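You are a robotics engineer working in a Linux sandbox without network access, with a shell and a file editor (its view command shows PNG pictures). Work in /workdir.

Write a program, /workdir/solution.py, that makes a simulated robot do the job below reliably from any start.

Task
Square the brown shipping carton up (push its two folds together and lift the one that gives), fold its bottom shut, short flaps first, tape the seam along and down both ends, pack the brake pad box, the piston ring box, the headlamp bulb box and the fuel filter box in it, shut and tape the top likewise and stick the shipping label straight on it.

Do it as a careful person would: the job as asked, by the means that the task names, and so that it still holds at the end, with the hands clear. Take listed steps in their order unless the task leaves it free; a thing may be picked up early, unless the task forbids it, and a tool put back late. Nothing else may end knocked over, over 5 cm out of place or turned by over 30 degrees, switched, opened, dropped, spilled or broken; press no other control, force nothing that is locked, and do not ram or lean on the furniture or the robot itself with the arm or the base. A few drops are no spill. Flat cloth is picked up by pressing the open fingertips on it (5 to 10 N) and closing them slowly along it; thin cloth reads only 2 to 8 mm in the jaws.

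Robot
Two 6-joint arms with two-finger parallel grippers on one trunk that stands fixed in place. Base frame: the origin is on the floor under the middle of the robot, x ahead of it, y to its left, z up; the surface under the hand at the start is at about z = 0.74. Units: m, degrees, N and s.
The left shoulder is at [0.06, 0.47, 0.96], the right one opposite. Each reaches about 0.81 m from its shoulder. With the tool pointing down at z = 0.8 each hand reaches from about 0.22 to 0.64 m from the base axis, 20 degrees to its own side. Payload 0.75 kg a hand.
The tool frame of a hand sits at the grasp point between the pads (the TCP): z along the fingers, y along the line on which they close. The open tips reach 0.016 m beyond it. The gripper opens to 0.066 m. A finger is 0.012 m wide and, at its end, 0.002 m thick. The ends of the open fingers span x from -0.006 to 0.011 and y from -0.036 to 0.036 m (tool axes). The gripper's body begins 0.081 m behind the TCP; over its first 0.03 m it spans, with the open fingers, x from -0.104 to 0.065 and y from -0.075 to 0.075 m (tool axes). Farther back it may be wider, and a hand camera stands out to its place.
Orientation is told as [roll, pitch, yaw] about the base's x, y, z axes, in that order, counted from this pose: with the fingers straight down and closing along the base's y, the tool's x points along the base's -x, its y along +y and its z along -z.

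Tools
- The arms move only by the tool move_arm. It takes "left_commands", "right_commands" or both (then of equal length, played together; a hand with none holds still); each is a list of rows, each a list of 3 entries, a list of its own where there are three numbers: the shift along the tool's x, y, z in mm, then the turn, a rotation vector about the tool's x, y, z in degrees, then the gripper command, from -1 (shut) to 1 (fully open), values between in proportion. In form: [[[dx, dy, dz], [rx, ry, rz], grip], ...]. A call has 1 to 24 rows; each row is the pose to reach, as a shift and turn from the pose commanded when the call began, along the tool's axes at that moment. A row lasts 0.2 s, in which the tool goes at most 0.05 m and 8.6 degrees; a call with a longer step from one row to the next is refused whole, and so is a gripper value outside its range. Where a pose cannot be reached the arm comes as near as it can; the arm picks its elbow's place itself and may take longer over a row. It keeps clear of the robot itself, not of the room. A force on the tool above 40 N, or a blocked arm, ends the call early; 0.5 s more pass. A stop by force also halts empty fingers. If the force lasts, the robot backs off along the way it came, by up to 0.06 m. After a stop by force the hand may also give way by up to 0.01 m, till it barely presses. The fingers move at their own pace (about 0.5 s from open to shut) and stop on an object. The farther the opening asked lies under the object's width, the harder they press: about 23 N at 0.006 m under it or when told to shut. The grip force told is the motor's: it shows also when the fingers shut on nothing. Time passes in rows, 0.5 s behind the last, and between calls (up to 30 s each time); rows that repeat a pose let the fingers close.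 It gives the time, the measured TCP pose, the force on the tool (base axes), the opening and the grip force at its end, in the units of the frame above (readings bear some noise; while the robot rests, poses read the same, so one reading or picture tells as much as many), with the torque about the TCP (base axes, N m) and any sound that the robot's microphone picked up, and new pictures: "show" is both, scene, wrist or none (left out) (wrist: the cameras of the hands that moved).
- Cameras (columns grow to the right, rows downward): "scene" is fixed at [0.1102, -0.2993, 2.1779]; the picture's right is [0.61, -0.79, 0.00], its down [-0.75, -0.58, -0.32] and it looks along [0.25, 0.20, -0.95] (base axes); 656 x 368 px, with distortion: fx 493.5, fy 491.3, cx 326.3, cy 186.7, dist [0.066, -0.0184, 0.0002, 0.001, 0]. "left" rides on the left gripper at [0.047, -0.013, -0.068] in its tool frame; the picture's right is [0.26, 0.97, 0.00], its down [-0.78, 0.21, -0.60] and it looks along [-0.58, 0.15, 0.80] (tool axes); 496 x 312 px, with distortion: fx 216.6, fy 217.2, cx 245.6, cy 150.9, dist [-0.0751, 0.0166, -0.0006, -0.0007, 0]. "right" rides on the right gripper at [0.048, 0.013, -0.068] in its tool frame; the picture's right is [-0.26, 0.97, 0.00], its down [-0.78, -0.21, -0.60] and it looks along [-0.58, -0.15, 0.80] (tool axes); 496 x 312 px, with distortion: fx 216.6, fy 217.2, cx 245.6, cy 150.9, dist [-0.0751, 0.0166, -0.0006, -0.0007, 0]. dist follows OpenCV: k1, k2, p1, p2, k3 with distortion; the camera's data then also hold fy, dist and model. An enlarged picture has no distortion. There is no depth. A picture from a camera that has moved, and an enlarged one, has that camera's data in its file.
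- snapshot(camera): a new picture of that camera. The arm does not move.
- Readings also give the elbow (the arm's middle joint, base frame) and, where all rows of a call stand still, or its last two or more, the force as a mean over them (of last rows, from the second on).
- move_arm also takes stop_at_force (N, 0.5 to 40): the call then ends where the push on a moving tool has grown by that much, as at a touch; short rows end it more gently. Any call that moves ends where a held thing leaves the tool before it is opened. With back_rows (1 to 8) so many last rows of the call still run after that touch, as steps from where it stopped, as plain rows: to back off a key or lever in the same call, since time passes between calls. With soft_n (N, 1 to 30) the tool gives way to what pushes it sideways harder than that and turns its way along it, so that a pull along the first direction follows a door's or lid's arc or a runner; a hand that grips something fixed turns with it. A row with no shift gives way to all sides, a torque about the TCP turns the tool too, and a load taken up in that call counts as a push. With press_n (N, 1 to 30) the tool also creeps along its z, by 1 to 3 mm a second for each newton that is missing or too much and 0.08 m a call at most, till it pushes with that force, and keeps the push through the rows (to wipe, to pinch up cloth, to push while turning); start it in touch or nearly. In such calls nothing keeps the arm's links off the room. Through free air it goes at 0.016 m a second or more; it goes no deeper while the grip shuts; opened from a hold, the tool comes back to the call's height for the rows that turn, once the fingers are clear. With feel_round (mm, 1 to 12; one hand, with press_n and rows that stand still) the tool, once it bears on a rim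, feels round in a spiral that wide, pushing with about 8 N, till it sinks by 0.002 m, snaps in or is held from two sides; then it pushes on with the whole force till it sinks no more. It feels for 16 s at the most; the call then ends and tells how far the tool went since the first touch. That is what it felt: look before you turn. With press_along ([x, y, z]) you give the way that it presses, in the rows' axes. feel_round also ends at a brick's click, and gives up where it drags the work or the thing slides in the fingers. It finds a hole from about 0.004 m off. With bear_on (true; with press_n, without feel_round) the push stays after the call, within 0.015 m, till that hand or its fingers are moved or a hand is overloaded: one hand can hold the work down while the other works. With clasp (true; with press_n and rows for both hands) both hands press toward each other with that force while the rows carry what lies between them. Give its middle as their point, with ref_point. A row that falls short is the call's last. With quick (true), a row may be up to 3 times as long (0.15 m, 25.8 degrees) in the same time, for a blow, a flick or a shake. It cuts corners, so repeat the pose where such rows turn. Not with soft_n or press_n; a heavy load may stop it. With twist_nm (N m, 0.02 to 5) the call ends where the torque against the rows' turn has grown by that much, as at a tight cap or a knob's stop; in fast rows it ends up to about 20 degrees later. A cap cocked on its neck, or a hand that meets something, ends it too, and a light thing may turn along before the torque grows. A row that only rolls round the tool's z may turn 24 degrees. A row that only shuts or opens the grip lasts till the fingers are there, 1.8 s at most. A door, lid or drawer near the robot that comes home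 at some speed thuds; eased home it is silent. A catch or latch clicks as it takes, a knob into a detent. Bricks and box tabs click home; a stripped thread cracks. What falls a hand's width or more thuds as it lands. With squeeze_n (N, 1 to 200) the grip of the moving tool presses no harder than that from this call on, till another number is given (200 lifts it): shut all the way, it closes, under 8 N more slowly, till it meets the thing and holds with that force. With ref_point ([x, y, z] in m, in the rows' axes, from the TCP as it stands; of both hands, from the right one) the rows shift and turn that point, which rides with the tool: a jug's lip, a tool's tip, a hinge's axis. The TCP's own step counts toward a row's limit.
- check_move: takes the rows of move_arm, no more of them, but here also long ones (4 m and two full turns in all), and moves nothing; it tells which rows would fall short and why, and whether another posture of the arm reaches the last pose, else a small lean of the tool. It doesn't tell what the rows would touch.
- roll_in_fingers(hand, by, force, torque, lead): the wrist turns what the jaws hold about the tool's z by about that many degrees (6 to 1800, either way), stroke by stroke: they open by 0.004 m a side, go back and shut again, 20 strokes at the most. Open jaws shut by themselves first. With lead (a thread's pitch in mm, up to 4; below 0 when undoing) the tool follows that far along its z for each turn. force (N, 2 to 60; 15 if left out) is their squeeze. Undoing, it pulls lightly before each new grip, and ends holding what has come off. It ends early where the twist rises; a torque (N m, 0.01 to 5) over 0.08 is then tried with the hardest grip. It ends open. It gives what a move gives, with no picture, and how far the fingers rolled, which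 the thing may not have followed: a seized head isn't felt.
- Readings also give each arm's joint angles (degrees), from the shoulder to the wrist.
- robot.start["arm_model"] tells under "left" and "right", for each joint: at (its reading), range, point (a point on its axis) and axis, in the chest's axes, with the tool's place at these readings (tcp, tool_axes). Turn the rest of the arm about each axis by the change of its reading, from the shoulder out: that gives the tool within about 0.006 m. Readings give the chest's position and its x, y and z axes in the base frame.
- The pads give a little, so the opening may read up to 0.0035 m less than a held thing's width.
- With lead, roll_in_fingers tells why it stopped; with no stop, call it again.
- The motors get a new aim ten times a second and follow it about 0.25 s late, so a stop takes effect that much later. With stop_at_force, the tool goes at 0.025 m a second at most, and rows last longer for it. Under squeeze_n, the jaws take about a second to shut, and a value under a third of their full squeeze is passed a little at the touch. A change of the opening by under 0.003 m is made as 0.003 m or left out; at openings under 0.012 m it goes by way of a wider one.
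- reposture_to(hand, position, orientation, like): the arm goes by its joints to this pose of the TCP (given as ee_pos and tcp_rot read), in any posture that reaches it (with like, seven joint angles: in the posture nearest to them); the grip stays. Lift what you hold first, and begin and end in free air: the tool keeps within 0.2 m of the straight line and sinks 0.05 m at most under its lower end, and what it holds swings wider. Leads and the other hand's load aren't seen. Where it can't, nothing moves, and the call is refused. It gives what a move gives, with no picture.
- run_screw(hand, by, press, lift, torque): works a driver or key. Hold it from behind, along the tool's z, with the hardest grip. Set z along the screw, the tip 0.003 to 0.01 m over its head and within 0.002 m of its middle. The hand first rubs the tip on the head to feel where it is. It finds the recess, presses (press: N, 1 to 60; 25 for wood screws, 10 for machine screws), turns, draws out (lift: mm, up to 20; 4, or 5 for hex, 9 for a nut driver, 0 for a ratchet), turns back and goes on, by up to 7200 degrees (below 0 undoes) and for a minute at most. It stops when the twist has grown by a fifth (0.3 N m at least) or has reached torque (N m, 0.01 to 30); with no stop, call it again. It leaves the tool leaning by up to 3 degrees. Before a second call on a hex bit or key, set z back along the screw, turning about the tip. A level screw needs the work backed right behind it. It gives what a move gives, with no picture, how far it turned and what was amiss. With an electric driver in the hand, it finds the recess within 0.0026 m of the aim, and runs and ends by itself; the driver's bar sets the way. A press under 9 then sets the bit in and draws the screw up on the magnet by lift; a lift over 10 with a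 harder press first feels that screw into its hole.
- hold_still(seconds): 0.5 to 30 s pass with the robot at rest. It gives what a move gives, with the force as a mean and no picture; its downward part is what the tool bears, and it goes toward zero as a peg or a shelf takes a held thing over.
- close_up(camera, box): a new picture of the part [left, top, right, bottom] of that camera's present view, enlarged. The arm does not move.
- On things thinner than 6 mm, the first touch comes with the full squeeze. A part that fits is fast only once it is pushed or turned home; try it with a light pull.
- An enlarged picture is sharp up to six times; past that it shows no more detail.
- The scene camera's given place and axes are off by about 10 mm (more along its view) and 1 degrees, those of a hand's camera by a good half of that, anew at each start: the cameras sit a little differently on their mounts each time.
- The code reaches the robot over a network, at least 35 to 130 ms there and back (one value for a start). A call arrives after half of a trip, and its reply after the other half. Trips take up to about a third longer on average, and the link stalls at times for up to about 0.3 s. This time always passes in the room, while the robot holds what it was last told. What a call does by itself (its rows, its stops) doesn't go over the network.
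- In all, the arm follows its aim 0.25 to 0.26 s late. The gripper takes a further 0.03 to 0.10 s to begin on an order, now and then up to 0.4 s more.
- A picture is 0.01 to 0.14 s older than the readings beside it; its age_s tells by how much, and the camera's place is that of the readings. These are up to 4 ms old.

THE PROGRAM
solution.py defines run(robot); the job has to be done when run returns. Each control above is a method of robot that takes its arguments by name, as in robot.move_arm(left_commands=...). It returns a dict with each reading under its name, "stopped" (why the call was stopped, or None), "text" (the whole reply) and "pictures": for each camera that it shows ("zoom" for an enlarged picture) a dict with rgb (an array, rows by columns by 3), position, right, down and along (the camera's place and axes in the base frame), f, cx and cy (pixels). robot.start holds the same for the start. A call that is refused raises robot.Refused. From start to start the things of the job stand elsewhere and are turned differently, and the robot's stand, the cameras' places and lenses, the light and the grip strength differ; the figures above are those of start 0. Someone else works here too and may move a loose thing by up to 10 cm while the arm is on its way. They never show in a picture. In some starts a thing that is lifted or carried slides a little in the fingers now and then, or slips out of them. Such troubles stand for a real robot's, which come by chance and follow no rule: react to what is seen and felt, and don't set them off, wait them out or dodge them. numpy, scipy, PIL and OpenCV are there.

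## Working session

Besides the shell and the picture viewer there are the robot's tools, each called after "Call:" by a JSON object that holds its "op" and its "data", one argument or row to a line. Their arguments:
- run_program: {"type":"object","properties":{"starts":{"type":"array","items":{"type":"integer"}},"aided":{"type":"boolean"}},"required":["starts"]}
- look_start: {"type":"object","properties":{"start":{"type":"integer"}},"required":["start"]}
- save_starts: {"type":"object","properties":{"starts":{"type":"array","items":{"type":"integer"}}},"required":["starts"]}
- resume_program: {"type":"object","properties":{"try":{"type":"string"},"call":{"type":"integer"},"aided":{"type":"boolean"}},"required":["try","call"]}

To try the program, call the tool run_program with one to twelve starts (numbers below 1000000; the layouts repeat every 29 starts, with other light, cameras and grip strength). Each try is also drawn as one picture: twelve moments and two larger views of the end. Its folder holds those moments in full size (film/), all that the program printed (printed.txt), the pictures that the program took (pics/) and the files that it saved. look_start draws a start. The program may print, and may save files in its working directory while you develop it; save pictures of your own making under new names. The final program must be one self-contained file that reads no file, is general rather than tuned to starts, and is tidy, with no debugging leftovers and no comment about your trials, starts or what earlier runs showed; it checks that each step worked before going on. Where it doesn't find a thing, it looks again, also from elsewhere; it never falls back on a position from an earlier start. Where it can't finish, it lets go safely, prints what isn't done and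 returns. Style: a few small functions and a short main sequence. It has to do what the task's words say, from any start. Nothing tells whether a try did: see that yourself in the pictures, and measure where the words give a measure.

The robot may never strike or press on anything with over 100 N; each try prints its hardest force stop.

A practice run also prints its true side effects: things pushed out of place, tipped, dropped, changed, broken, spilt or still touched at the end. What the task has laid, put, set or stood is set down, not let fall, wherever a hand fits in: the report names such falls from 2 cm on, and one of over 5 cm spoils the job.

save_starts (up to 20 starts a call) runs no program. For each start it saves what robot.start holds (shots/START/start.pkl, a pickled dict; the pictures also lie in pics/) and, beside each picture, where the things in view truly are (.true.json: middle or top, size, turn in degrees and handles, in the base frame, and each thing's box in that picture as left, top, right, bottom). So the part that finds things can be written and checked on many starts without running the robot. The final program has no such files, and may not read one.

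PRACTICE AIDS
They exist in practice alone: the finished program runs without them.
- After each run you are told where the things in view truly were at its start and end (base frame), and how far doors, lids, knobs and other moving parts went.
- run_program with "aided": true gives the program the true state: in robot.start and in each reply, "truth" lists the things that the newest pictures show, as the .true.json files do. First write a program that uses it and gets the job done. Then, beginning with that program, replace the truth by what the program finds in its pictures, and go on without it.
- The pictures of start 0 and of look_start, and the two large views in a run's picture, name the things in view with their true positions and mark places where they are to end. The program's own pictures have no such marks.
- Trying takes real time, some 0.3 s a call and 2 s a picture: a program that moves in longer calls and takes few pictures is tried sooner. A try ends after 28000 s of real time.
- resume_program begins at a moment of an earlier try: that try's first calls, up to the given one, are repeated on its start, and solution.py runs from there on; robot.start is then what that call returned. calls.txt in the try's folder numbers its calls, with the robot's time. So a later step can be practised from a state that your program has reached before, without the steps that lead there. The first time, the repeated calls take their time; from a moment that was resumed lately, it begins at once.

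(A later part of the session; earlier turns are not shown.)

View /workdir/v/m.png

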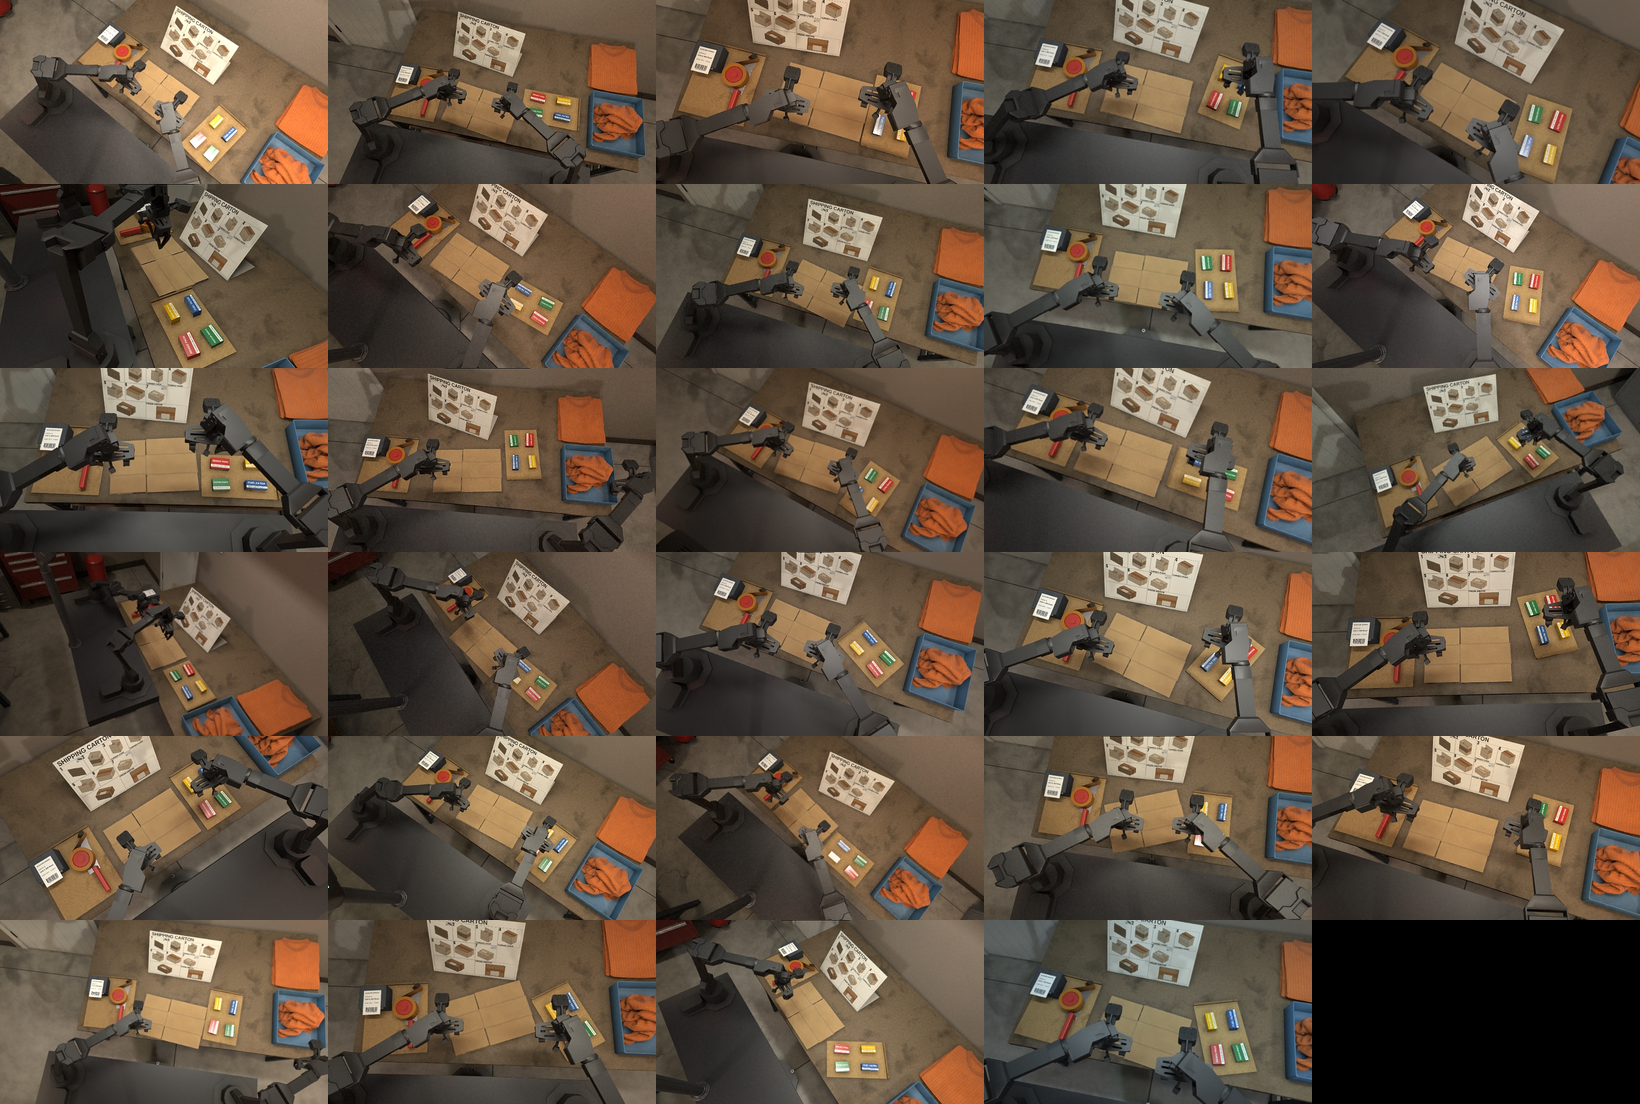

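```bash
cd /workdir; for r in 013 014 015; do echo "## $r"; sed -n '/^def run/,$p' runs/${r}_start0/solution.py | cut -c1-220; cut -c1-150 runs/${r}_start0/log.txt | tail -22; done 2>&1 | tail -75
```

```text
    b.jump(h,A); rep('jump')
    for k in range(3):
        b.move(left=pose(V(.45,.2,1.0),lean(-40,50,40))); rep('rot')
        b.move(left=A); rep('back')
    b.jump(h,A); rep('jump')
    for k in range(3):
        b.move(left=shifted(A,V(0,-.2,0)),rest=4); rep('y rest')
        b.move(left=A,rest=4); rep('back')
    b.jump(h,A); rep('jump')
    for k in range(3):
        for j in range(4): b.move(left=shifted(A,V(0,-.05*(j+1),0)))
        rep('y steps')
        b.move(left=A); rep('back')
    b.dump()
7 back [-0.8 -0.6 -5.3] [0.699 1.101 0.093] [ 5.7 -2.4  2.1] [ 30.6  -2.1 105.1   0.   78.4  30.6]
8 jump [-0.7 -0.7 -5.9] [ 0.6    0.9   -0.005] [ 4.1 -2.6  1.4] [ 30.6  -2.2 105.4   0.   78.   30.5]
9 rot [-2.8 -1.4 -3.2] [ 0.554  0.508 -0.235] [0.  0.1 2.1] [ 32.6  -1.1 117.5  21.3  15.6 -65.7]
10 back [-2.7  1.9 -5.1] [ 0.703  0.496 -0.603] [-4.3  2.7 -2.6] [ 30.5  -3.  106.1  -0.3  77.8  30. ]
11 rot [-3.2 -1.6 -3.1] [ 0.749  0.333 -0.818] [2.6 0.  2.6] [ 32.5  -1.1 117.6  22.6  15.6 -67.6]
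12 back [-1.7  1.9 -4.9] [ 0.602  0.798 -0.304] [-5.2  3.  -3. ] [ 30.3  -2.8 105.8  -0.1  78.   30. ]
13 rot [-1.6  0.2 -3.5] [ 0.761  0.662 -0.35 ] [ 0.2 -0.5  2.8] [ 32.2  -0.9 117.3  22.4  16.1 -67.1]
14 back [-2.9  0.9 -4.5] [ 0.702  0.396 -0.602] [-5.1  1.4 -2.2] [ 30.7  -3.  106.1  -0.4  77.7  30.2]
15 jump [-2.8  1.4 -4.8] [ 0.601  0.699 -0.204] [-4.5  2.1 -2.4] [ 30.5  -3.  106.1  -0.1  77.8  30.3]
16 y rest [-1.2  2.3 -8.2] [ 0.901  0.599 -0.105] [-5.7  6.5 -2.4] [51.9 23.1 70.9  0.  87.1 51.7]
17 back [-1.5 -1.5 -6.6] [0.899 1.301 0.09 ] [ 4.8 -3.5  1.5] [ 30.8  -2.  105.2  -0.1  78.4  30.8]
18 y rest [-1.8  2.9 -6.3] [ 0.901  0.699 -0.105] [-5.1  6.1 -3. ] [51.9 22.8 71.   0.  87.3 51.7]
19 back [-0.1 -0.9 -7.1] [0.898 1.302 0.19 ] [ 4.9 -3.1  0.3] [ 30.6  -1.8 105.1  -0.1  78.3  30.7]
20 y rest [-3.7  2.6 -6.6] [ 0.901  0.699 -0.105] [-5.1  6.4 -2.4] [52.1 22.6 71.3  0.  87.2 51.9]
21 back [ 0.3  0.6 -8.3] [0.898 1.302 0.19 ] [ 5.9 -3.2  1.7] [ 30.3  -1.8 105.3  -0.1  78.1  30.4]
22 jump [ 0.2  0.6 -8.4] [0.898 1.302 0.19 ] [ 3.8 -1.9  0.7] [ 30.3  -1.8 105.3  -0.1  78.1  30.4]
26 y steps [-1.3  2.4 -7.5] [ 0.901  0.699 -0.105] [-5.5  6.3 -2.9] [51.8 23.  70.9  0.  87.2 51.7]
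27 back [ 0.7  0.  -7.2] [0.898 1.302 0.19 ] [ 5.2 -3.6  2.1] [ 30.4  -1.7 105.   -0.1  78.3  30.5]
31 y steps [-1.1  3.3 -7. ] [ 0.901  0.699 -0.105] [-4.5  5.9 -1.4] [51.8 22.9 71.   0.1 87.2 51.7]
32 back [ 0.8  0.5 -7.1] [0.898 1.302 0.19 ] [ 5.1 -3.   0.8] [ 30.3  -1.8 105.1  -0.1  78.3  30.4]
36 y steps [-0.9  2.1 -7. ] [ 0.901  0.699 -0.105] [-4.5  7.1 -2.5] [51.8 23.1 70.7  0.1 87.3 51.6]
37 back [ 1.  -0.5 -6.4] [0.898 1.302 0.19 ] [ 5.  -4.2  1.7] [ 30.4  -1.7 104.8  -0.1  78.5  30.6]
## 015
def run(robot):
    b = begin(robot)
    def rep(*a): log(b.n, *a, 'L', tips(b,'left'), b.F('left'), 'R', tips(b,'right'), b.F('right'), b.angles(), b.truth['back wall']['pivot'])
    b.move(right=shifted(b.cmd['right'],V(0,-.008,-.002)), v=.03)
    b.move(left=shifted(b.cmd['left'],V(0,.035,.02)), v=.05)
    b.move(left=shifted(b.cmd['left'],V(0,.02,.12)))
    b.jump('left', pose(V(.3,.35,1.05),lean(0,0)), like=V(20,0,100,0,80,20))
    B=V(.472,-.077,.744); RR=b.cmd['right'][:3,:3]
    def P(th,r=.176,dz=-.003): return tip(B+r*V(0,-np.cos(np.radians(th)),np.sin(np.radians(th)))+V(0,0,dz),RR)
    for th in (100,110,120,130,140,150):
        b.move(right=P(th+3), v=.04, show='scene'); rep(th)
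    for th in (135,120,110,100,90,80,70):
        b.move(right=P(th,.176+max(0,110-th)*.0005,0), v=.04, show='scene'); rep(th)
    b.move(right=shifted(b.cmd['right'],V(0,-.05,.03)), v=.03, show='scene'); rep('off')
    b.see(V(.47,.04,.8),.3,'s2')
    b.dump()
   PLAN 35 right  limit0:[ 36.  38.  75.  56.  48. 183.] limit1:[ 36.  39.  74.  56.  48. 184.] limit2:[ 37.  40.  73.  56.  48. 185.] limit3:[ 38.  4
35 120 L [0.301 0.35  1.029] [ 4.  -2.2  0.4] R [ 0.464 -0.009  0.897] [0.9 1.9 7.5] bbf=0 btf=0 bw=59 fbf=1 ftf=0 lbf=0 ltf=0 lw=121 rbf=0 rtf=-0 rw=
   PLAN 36 right  limit0:[ 38.  42.  70.  55.  47. 186.] limit1:[ 39.  43.  69.  55.  47. 186.] limit2:[ 39.  45.  68.  55.  46. 187.] limit3:[ 40.  4
36 130 L [0.301 0.35  1.029] [ 3.7 -1.9 -0.1] R [ 0.462 -0.01   0.891] [0.5 2.7 7. ] bbf=0 btf=0 bw=56 fbf=1 ftf=0 lbf=0 ltf=0 lw=124 rbf=0 rtf=-0 rw=
   PLAN 37 right  limit0:[ 40.  47.  65.  55.  46. 188.] limit1:[ 41.  48.  64.  55.  45. 188.] limit2:[ 41.  50.  62.  55.  45. 189.] limit3:[ 41.  5
37 140 L [0.301 0.35  1.029] [ 3.6 -1.8  0.4] R [0.467 0.004 0.872] [-5.9 -7.  11.4] bbf=0 btf=0 bw=45 fbf=1 ftf=0 lbf=0 ltf=0 lw=135 rbf=0 rtf=-0 rw=
   PLAN 38 right  limit0:[ 42.  52.  60.  54.  45. 189.] limit1:[ 42.  53.  58.  54.  44. 190.] limit2:[ 42.  55.  57.  54.  44. 190.] limit3:[ 43.  5
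38 150 L [0.301 0.35  1.029] [ 2.8 -1.2 -0.4] R [0.477 0.021 0.871] [ -9.  -11.2  24.5] bbf=0 btf=0 bw=45 fbf=1 ftf=0 lbf=0 ltf=0 lw=135 rbf=0 rtf=-0 
   PLAN 39 right  limit0:[ 43.  57.  54.  54.  44. 190.] limit1:[ 43.  56.  56.  54.  44. 190.] limit2:[ 42.  55.  57.  55.  44. 190.] limit3:[ 42.  5
39 135 L [0.301 0.35  1.029] [ 2.4 -1.   0.2] R [ 0.46  -0.006  0.872] [ 5.9  6.6 -0.6] bbf=0 btf=0 bw=45 fbf=1 ftf=0 lbf=0 ltf=0 lw=135 rbf=0 rtf=-0 
   PLAN 40 right  limit0:[ 41.  48.  64.  54.  46. 189.] limit1:[ 40.  47.  65.  55.  46. 188.] limit2:[ 40.  45.  66.  55.  46. 188.] limit3:[ 39.  4
40 120 L [0.3   0.35  1.029] [ 1.5 -1.1  0.2] R [ 0.462 -0.045  0.896] [ 6.3  5.4 -1.6] bbf=0 btf=0 bw=58 fbf=1 ftf=0 lbf=0 ltf=0 lw=122 rbf=0 rtf=-0 
   PLAN 41 right  limit0:[ 37.  41.  71.  55.  48. 186.] limit1:[ 37.  40.  73.  56.  48. 185.] limit2:[ 36.  39.  74.  56.  48. 184.] limit3:[ 36.  3
41 110 L [0.3   0.35  1.029] [ 2.2 -1.7 -0.4] R [ 0.463 -0.073  0.91 ] [7.  3.5 0. ] bbf=0 btf=0 bw=69 fbf=1 ftf=0 lbf=0 ltf=0 lw=111 rbf=0 rtf=-0 rw=
   PLAN 42 right  limit0:[ 35.  36.  77.  56.  49. 183.] limit1:[ 34.  35.  78.  56.  49. 182.] limit2:[ 34.  34.  79.  57.  50. 182.] limit3:[ 33.  3
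42 100 L [0.3   0.35  1.029] [ 2.3 -0.4  1. ] R [ 0.464 -0.103  0.92 ] [ 6.8  2.7 -3.3] bbf=0 btf=0 bw=80 fbf=1 ftf=0 lbf=0 ltf=0 lw=100 rbf=0 rtf=-0 
   PLAN 43 right  limit0:[ 32.  32.  81.  57.  51. 181.] limit1:[ 32.  32.  82.  57.  51. 180.] limit2:[ 31.  31.  83.  57.  52. 179.] limit3:[ 30.  3
43 90 L [0.3   0.35  1.029] [ 1.4 -1.5  0. ] R [ 0.463 -0.136  0.929] [ 6.9  3.1 -2.8] bbf=0 btf=0 bw=91 fbf=1 ftf=0 lbf=0 ltf=0 lw=89 rbf=0 rtf=-0 rw
   PLAN 44 right  limit0:[ 29.  29.  86.  57.  53. 177.] limit1:[ 28.  28.  87.  57.  53. 177.] limit2:[ 27.  28.  87.  58.  54. 176.] limit3:[ 27.  2
44 80 L [0.3   0.35  1.029] [ 2.3 -1.  -0.2] R [ 0.464 -0.169  0.931] [ 7.  3. -2.] bbf=0 btf=0 bw=92 fbf=1 ftf=0 lbf=0 ltf=0 lw=88 rbf=0 rtf=-0 rw=88
45 70 L [0.3   0.35  1.029] [ 1.6 -0.8  0.8] R [ 0.464 -0.202  0.928] [ 7.6  1.6 -3.3] bbf=0 btf=0 bw=92 fbf=1 ftf=0 lbf=0 ltf=0 lw=88 rbf=0 rtf=-0 rw
46 off L [0.3   0.35  1.029] [ 2.4 -0.2 -0.5] R [ 0.464 -0.252  0.956] [ 5.8  1.6 -2.6] bbf=0 btf=0 bw=92 fbf=1 ftf=0 lbf=0 ltf=0 lw=88 rbf=0 rtf=-0 r
```

```bash
cd /workdir && ls && cat lib.py
```

```text
__pycache__
br.py
dry.py
e1.py
e10.py
e11.py
e12.py
e13.py
e14.py
e15.py
e16.py
e17.py
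e18.py
e19.py
e2.py
e3.py
e4.py
e5.py
e6.py
e7.py
e8.py
e9.py
k1.py
k2.py
lib.py
mk.sh
mont.py
pics
rect.py
runs
shots
solution.py
start0
v
import numpy as np, cv2, pickle, time
from PIL import Image
from scipy.spatial.transform import Rotation as Rot
np.set_printoptions(precision=3, suppress=True, linewidth=200)
X, Y, Z = np.eye(3)
R0 = np.diag([-1., 1., -1.])
HANDS = ('left', 'right')
def V(*a): return np.array(a, float)
def unit(v): v = np.asarray(v, float); return v / np.linalg.norm(v)
def rot(axis, deg): return Rot.from_rotvec(unit(axis) * np.radians(deg)).as_matrix()
def rotvec(R): return np.degrees(Rot.from_matrix(R).as_rotvec())
def rpy(r, p, y): return Rot.from_euler('xyz', [r, p, y], degrees=True).as_matrix() @ R0
def aim(z, y=None, x=None):
    z = unit(z)
    if y is None: y = np.cross(z, x)
    y = unit(np.asarray(y, float) - np.dot(y, z) * z)
    return np.column_stack([np.cross(y, z), y, z])
def pose(p, R=np.eye(3)):
    T = np.eye(4); T[:3, :3] = R; T[:3, 3] = p; return T
inv = np.linalg.inv
def at(T, p): return np.asarray(p, float) @ T[:3, :3].T + T[:3, 3]
def shifted(T, d): return pose(T[:3, 3] + d, T[:3, :3])
def blend(A, B, t):
    w = Rot.from_matrix(A[:3, :3].T @ B[:3, :3]).as_rotvec()
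    return pose(A[:3, 3] + t * (B[:3, 3] - A[:3, 3]), A[:3, :3] @ Rot.from_rotvec(w * t).as_matrix())
def gap(A, B):
    return np.linalg.norm(A[:3, 3] - B[:3, 3]), np.linalg.norm(rotvec(A[:3, :3].T @ B[:3, :3]))
def turned(T, point, axis, deg):
    R = rot(axis, deg); return pose(point + R @ (T[:3, 3] - point), R @ T[:3, :3])

# kinematics: q = yaw, shoulder, elbow, forearm roll, wrist pitch, tool roll
SIDE = {'left': 1, 'right': -1}
LO = V(-175, -104, 2, -175, -105, -175); HI = V(175, 70, 178, 175, 126, 175)
def fk(h, q, links=False):
    s = SIDE[h]; p = V(.06, .47 * s, .96)
    R = rot(Z, -s * q[0]) @ rot(Y, q[1]); e = p + R @ V(.06, 0, .3)
    R = R @ rot(Y, q[2]); w = e + R @ V(0, 0, .3)
    R = R @ rot(Z, -s * q[3]) @ rot(Y, q[4]) @ rot(Z, -s * q[5])
    T = pose(w + R[:, 2] * .2, R)
    return (T, p, e, w) if links else T
def ik(h, T, near=None):
    """Returns (q, stretch): stretch is the wrist's distance from the shoulder (max .606)."""
    s = SIDE[h]; d = T[:3, 3] - .2 * T[:3, 2] - V(.06, .47 * s, .96)
    az = np.degrees(np.arctan2(d[1], d[0])); r = np.hypot(d[0], d[1]); D = np.linalg.norm(d)
    a, b = np.hypot(.06, .3), .3; Dc = min(D, a + b - 1e-6)
    up = np.degrees(np.arctan2(r, d[2]) - np.arccos((a * a + Dc * Dc - b * b) / (2 * a * Dc)))
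    bend = 180 - np.degrees(np.arccos((a * a + b * b - Dc * Dc) / (2 * a * b)))
    q1, q2 = up - 11.31, bend + 11.31
    M = (rot(Z, az) @ rot(Y, q1 + q2)).T @ T[:3, :3]
    q4 = np.degrees(np.arccos(np.clip(M[2, 2], -1, 1)))
    q3 = np.degrees(np.arctan2(M[1, 2], M[0, 2])); q5 = np.degrees(np.arctan2(M[2, 1], -M[2, 0]))
    wrap = lambda x: (x + 180) % 360 - 180
    c = [V(-s * az, q1, q2, -s * q3, q4, -s * q5), V(-s * az, q1, q2, wrap(-s * q3 + 180), -q4, wrap(-s * q5 + 180))]
    if near is None: near = V(0, 0, 0, 0, 90, 0)
    c.sort(key=lambda q: np.abs(q - near)[3:].sum())
    return c[0], D

def trace(h, poses, q):
    out = []; worst = ''
    for i, T in enumerate(poses):
        n, D = ik(h, T, q)
        n[[3, 5]] += 360 * np.round((q - n)[[3, 5]] / 360)
        if D > .602: worst += f' reach{i}:{D:.3f}'
        elif (n < LO + 1).any() or (n > HI - 1).any(): worst += f' limit{i}:{n.round()}'
        elif i and np.abs(n - q).max() > 35: worst += f' jump{i}:{q.round()}>{n.round()}'
        q = n; out.append(n)
    return np.array(out), worst

class Bot:
    def __init__(s, robot):
        s.robot = robot; s.last = robot.start; s.truth = {}; s.fresh = {}; s.n = 0; s.mem = {}
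        s.grip = {h: float(np.clip(robot.start[h + '_finger_gap'] / .033 - 1, -1, 1)) for h in HANDS}
        for h in HANDS:
            if robot.start[h + '_grasp_force'] > 3: s.grip[h] = -1
        s.note(robot.start)
        s.cmd = {h: s.T(h) for h in HANDS}
    def note(s, r):
        if 'left_ee_pos' in r: s.last = r
        if r.get('truth') and r.get('pictures'): s.fresh = {t['name'].replace('brown shipping carton ', ''): t for t in r['truth']}; s.truth.update(s.fresh)
        return r
    def call(s, name, **kw):
        s.dump(); s.n += 1
        return s.note(getattr(s.robot, name)(**kw))
    def dump(s):
        with open('state.pkl', 'ab') as f: pickle.dump(dict(n=s.n, cmd=s.cmd, grip=s.grip, truth=s.truth, mem=s.mem, fresh=s.fresh, q_={h: s.q(h) for h in HANDS}), f)
    def T(s, h): return pose(s.last[h + '_ee_pos'], rpy(*s.last[h + '_tcp_rot']))
    def q(s, h): return np.delete(np.array(s.last[h + '_joint angles'], float), 2)
    def F(s, h): return np.array(s.last[h + '_ft_force'], float)
    def gap(s, h): return s.last[h + '_finger_gap']
    def move(s, left=None, right=None, v=.15, w=35, grip=None, start=None, rest=0, **kw):
        """Paths are lists of poses (equal length if both)."""
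        P = {h: ([p] if isinstance(p, np.ndarray) else list(p)) for h, p in (('left', left), ('right', right)) if p is not None}
        n = max(len(p) for p in P.values())
        for h in P:
            P[h] = [s.cmd[h]] + P[h] + [P[h][-1]] * (n - len(P[h]))
        s.grip.update(grip or {})
        rows = {h: [P[h][0]] for h in P}
        for i in range(n):
            k = max(max(g[0] / (v * .2), g[1] / (w * .2)) for g in (gap(P[h][i], P[h][i + 1]) for h in P))
            k = max(1, int(np.ceil(k - 1e-6)))
            for h in P: rows[h] += [blend(P[h][i], P[h][i + 1], (j + 1) / k) for j in range(k)]
        for h in P: rows[h] += [rows[h][-1]] * rest
        N = len(next(iter(rows.values()))) - 1
        for h in P:
            bad = trace(h, rows[h], s.q(h))[1]
            if bad: print('   PLAN', s.n + 1, h, bad[:200])
        for i in range(0, N, 24):
            a = dict(kw)
            if i + 24 < N: a.pop('show', None)
            for h in P:
                B = inv(rows[h][i])
                a[h + '_commands'] = [[((B @ T)[:3, 3] * 1000).tolist(), rotvec((B @ T)[:3, :3]).tolist(), float(s.grip[h])] for T in rows[h][i + 1:i + 25]]
            r = s.call('move_arm', **a)
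            for h in P: s.cmd[h] = rows[h][min(i + 24, N)]
            extra = [l for l in r['text'].split('\n') if not l.startswith(('left', 'right', 'chest', 'time_s', 'stops so'))]
            if extra: print('   NOTE', s.n, ' | '.join(extra)[:400])
            if r['stopped']:
                for h in HANDS: s.cmd[h] = s.T(h) if h in P else s.cmd[h]
                break
        return r
    def go(s, left=None, right=None, tol=.003, **kw):
        show = kw.pop('show', None)
        r = s.move(left, right, **kw)
        end = {h: (p if isinstance(p, np.ndarray) else p[-1]) for h, p in (('left', left), ('right', right)) if p is not None}
        for _ in range(2):
            if r['stopped']: break
            off = {h: pose(s.cmd[h][:3, 3] + T[:3, 3] - s.T(h)[:3, 3], T[:3, :3] @ s.T(h)[:3, :3].T @ s.cmd[h][:3, :3]) for h, T in end.items() if gap(s.T(h), T)[0] > tol or gap(s.T(h), T)[1] > 2}
            if not off: break
            r = s.move(**off)
        return r
    def raw(s, **kw):
        r = s.call('move_arm', **kw)
        extra = [l for l in r['text'].split('\n') if not l.startswith(('left', 'right', 'chest', 'time_s', 'stops so'))]
        if extra: print('   NOTE', s.n, ' | '.join(extra)[:400])
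        return r
    def hand(s, rest=3, squeeze=None, **g):
        s.grip.update(g)
        kw = {h + '_commands': [[[0, 0, 0], [0, 0, 0], float(v)]] * rest for h, v in g.items()}
        if squeeze: kw['squeeze_n'] = squeeze
        return s.call('move_arm', **kw)
    def jump(s, h, T, like=None):
        e = Rot.from_matrix(T[:3, :3] @ R0).as_euler('xyz', degrees=True)
        kw = {} if like is None else {'like': np.insert(like, 2, 0).tolist()}
        r = s.call('reposture_to', hand=h, position=T[:3, 3].tolist(), orientation=e.tolist(), **kw)
        if r['stopped']: print('   JUMP', r['stopped'])
        s.cmd[h] = s.T(h) if r['stopped'] else T
        return r
    def snap(s, cam, name=None):
        p = s.call('snapshot', camera=cam)['pictures'][cam]
        if name: s.save(p, name)
        return p
    def zoom(s, cam, box, name=None):
        p = s.call('close_up', camera=cam, box=[int(round(b)) for b in box])['pictures']['zoom']
        if name: s.save(p, name)
        return p
    def save(s, p, name):
        Image.fromarray(p['rgb']).save(name + '.png')
        pickle.dump(dict(p, last={k: v for k, v in s.last.items() if k != 'pictures'}, truth=dict(s.truth)), open(name + '.pkl', 'wb'))
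    def see(s, point, size, name, cam='scene'):
        p = s.scene if cam == 'scene' else s.snap(cam)
        u = project(p, point); d = np.linalg.norm(point - p['position']); r = size / d * p['f']
        H, W = p['rgb'].shape[:2]
        u = np.clip(u, 5, [W - 5, H - 5])
        return s.zoom(cam, [max(0, u[0] - r), max(0, u[1] - r * .57), min(W, u[0] + r), min(H, u[1] + r * .57)], name)
    def state(s, tag=''):
        print(f'[{s.n}] t={s.last["time_s"]} {tag}')
        for h in HANDS:
            print('    ', h[0], np.array(s.last[h + '_ee_pos']), s.last[h + '_tcp_rot'], 'F', s.last[h + '_ft_force'], 'gap', s.gap(h), 'q', s.q(h).round().astype(int))
    def angles(s):
        return ' '.join(f"{''.join(w[0] for w in k.split())}={t['now']:.0f}" for k, t in sorted(s.truth.items()) if 'now' in t)

def project(p, P):
    d = np.asarray(P, float) - p['position']
    x, y, z = d @ p['right'], d @ p['down'], d @ p['along']
    x, y = x / z, y / z
    if 'dist' in p:
        k1, k2, p1, p2 = p['dist'][:4]; r2 = x * x + y * y; f = 1 + k1 * r2 + k2 * r2 * r2
        x, y = x * f + 2 * p1 * x * y + p2 * (r2 + 2 * x * x), y * f + p1 * (r2 + 2 * y * y) + 2 * p2 * x * y
    return np.stack([x * p['f'] + p['cx'], y * p.get('fy', p['f']) + p['cy']], -1)
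def rays(p, uv):
    uv = np.asarray(uv, float)
    K = np.array([[p['f'], 0, p['cx']], [0, p.get('fy', p['f']), p['cy']], [0, 0, 1]])
    n = cv2.undistortPoints(uv.reshape(-1, 1, 2), K, np.asarray(p.get('dist', np.zeros(5)), float)).reshape(uv.shape)
    return n[..., :1] * p['right'] + n[..., 1:] * p['down'] + p['along']
def on_plane(p, uv, z):
    d = rays(p, uv); return p['position'] + d * ((z - p['position'][2]) / d[..., 2:])
CAM = {'left': (V(.047, -.013, -.068), V(-.58, .15, .80)), 'right': (V(.048, .013, -.068), V(-.58, -.15, .80))}
def begin(robot):
    b = Bot(robot)
    if 'STATE' in globals():
        import base64; b.__dict__.update(pickle.loads(base64.b64decode(STATE)))
    b.scene = (robot.start.get('pictures') or {}).get('scene') or b.snap('scene')
    return b
_log = []
def log(*a):
    with open('log.txt', 'a') as f: print(*a, file=f)
import builtins
print = lambda *a, **k: builtins.print(*a, **k) if k else (log(*a) if __name__ != 'lib' else builtins.print(*a))
def tip(p, R, d=.016): return pose(np.asarray(p, float) - R[:, 2] * d, R)
def lean(az, tilt, roll=0):
    """Tool pointing `tilt` degrees off straight down, toward azimuth az; camera side below."""
    return rot(Z, az) @ rot(Y, -tilt) @ R0 @ rot(Z, roll)
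def tips(b, h): return at(b.T(h), V(0, 0, .016))
def heading(az): return V(np.cos(np.radians(az)), np.sin(np.radians(az)), 0)
def gun_pose(p, az, tilt):
    """Gun frame (origin roller; x handle->roller, y trailing) travelling toward az, leaning forward by tilt."""
    f = heading(az); c, s = np.cos(np.radians(tilt)), np.sin(np.radians(tilt))
    x, y = -(Z * c + f * s), -(f * c - Z * s)
    return pose(p, np.column_stack([x, y, np.cross(x, y)]))
def gun_truth(b):
    """Gun frame from the truth, taking its y near the left tool's y."""
    t = b.truth['red tape gun']; T = b.T('left'); h = np.array(t['handles'][0]); d = unit(np.array(t['centre']) - h)
    y = T[:3, 1] * b.mem.get('ysign', 1); z = unit(np.cross(d, y)); R = np.column_stack([d, np.cross(z, d), z]) @ rot(Z, -10.25)
    return pose(h + R @ V(.234, -.035, 0), R)

PIV = {f'{w} {e} flap': V(*p, sg * hz) for w, p, hz in (('front', (0, -.087), .051), ('back', (0, .087), .051), ('left', (.122, 0), .047), ('right', (-.122, 0), .047)) for e, sg in (('top', 1), ('bottom', -1))}
PIV.update({'left wall': V(.122, 0, 0), 'right wall': V(-.122, 0, 0), 'back wall': V(0, .087, 0), 'brown shipping carton': V(0, -.087, 0)})
def carton_truth(b):
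    """Carton frame: x to the left wall, y to the back wall, z to the top."""
    if 'DRY' in globals() and 'C' in b.mem: return b.mem['C']
    if not b.fresh: b.fresh = b.truth
    ks = [k for k in PIV if k in b.fresh]
    A = np.array([PIV[k] for k in ks]); B = np.array([b.fresh[k]['pivot' if 'flap' in k else 'centre'] for k in ks])
    R = Rot.align_vectors(B - B.mean(0), A - A.mean(0))[0].as_matrix()
    return pose(B.mean(0) - R @ A.mean(0), R)
def azim(v): return np.degrees(np.arctan2(v[1], v[0]))
def paths(L): return {h: [p[h] for p in L] for h in L[0]}
def rep(b, *a):
    C = carton_truth(b)
    log(b.n, *a, 'L', tips(b,'left'), b.F('left'), 'R', tips(b,'right'), b.F('right'), 'C', C[:3,3], C[:3,0].round(2), C[:3,2].round(2), b.angles())
def standing(p, az, up=-1):
    a = heading(az); return pose(p, np.column_stack([a, np.cross(up*Z, a), up*Z]))
def rep(b, *a, hands=HANDS):
    C = carton_truth(b)
    log(b.n, *a, *[f'{h[0].upper()} {tips(b,h)} {b.F(h)}' for h in hands], 'C', C[:3,3], round(azim(C[:3,0])), round(np.degrees(np.arccos(min(1,abs(C[2,2]))))), ' '.join(x for x in b.angles().split() if x[1] == b.mem.get('end', 'b') or x[:2] == 'lw'))
def grep(b,*a):
    G=gun_truth(b); C=carton_truth(b); S=standing(C[:3,3],azim(C[:3,0]),1); H=inv(b.T('left'))@G
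    log(b.n,*a,'roller',at(inv(S),G[:3,3]),'z',(S[:3,:3].T@G[:3,2]).round(2),'F',(S[:3,:3].T@b.F('left')).round(1),'inhand',rotvec(b.mem['H'][:3,:3]@H[:3,:3]).round(0),'R',at(inv(S),tips(b,'right')),b.F('right')[2],'C',C[:3,3],round(azim(C[:3,0])),' '.join(x for x in b.angles().split() if x[:3] in('bbf','fbf')),[k for k in b.fresh if 'tape' in k and k not in ('tape board','red tape gun')] or '')
def gun_by(b,az,s=0,z=0,t=0,y=0,v=.04):
    H=b.mem['H']; a=heading(az); n=np.cross(Z,a); C=shifted(b.cmd['left'],a*s+Z*z+n*y)
    b.move(left=[turned(blend(b.cmd['left'],C,u),(blend(b.cmd['left'],C,u)@inv(H))[:3,3],n,t*u) for u in (.25,.5,.75,1)], v=v, w=15, show='scene'); grep(b,s,z,t)
def gun_to(b,P,n=1):
    b.move(left=P@b.mem['H'],show='scene')
    for k in range(n):
        if 'DRY' not in globals(): b.move(left=shifted(b.cmd['left'],P[:3,3]-gun_truth(b)[:3,3]),show='scene')
    grep(b,'to')
def swing(b,az,d):
    T=b.cmd['left']; a=heading(az); n=np.cross(Z,a); b.move(left=turned(T,T[:3,3],n,-d),w=15,show='scene'); G=gun_truth(b)
    grep(b,'swing',d,'lean',round(np.degrees(np.arcsin(-G[:3,0]@a))),'M',round(np.array(b.last['left_torque'])@n,2))
def grep(b,*a):
    G=gun_truth(b); C=carton_truth(b); S=standing(C[:3,3],azim(C[:3,0]),1); H=inv(b.T('left'))@G
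    K=inv(S)@b.cmd['left']@inv(b.mem['H']); ln=lambda R: round(np.degrees(np.arctan2(-R[0,0],-R[2,0])))
    log(b.n,*a,'cmd',(K[:3,3]*1000).round().astype(int),ln(K),'roller',(at(inv(S),G[:3,3])*1000).round().astype(int),ln(inv(S)@G),'tw',rotvec(b.mem['H'][:3,:3]@H[:3,:3]).round().astype(int),'M',round(np.array(b.last['left_torque'])@S[:3,1],1),'C',C[:2,3],round(azim(C[:3,0])))
```

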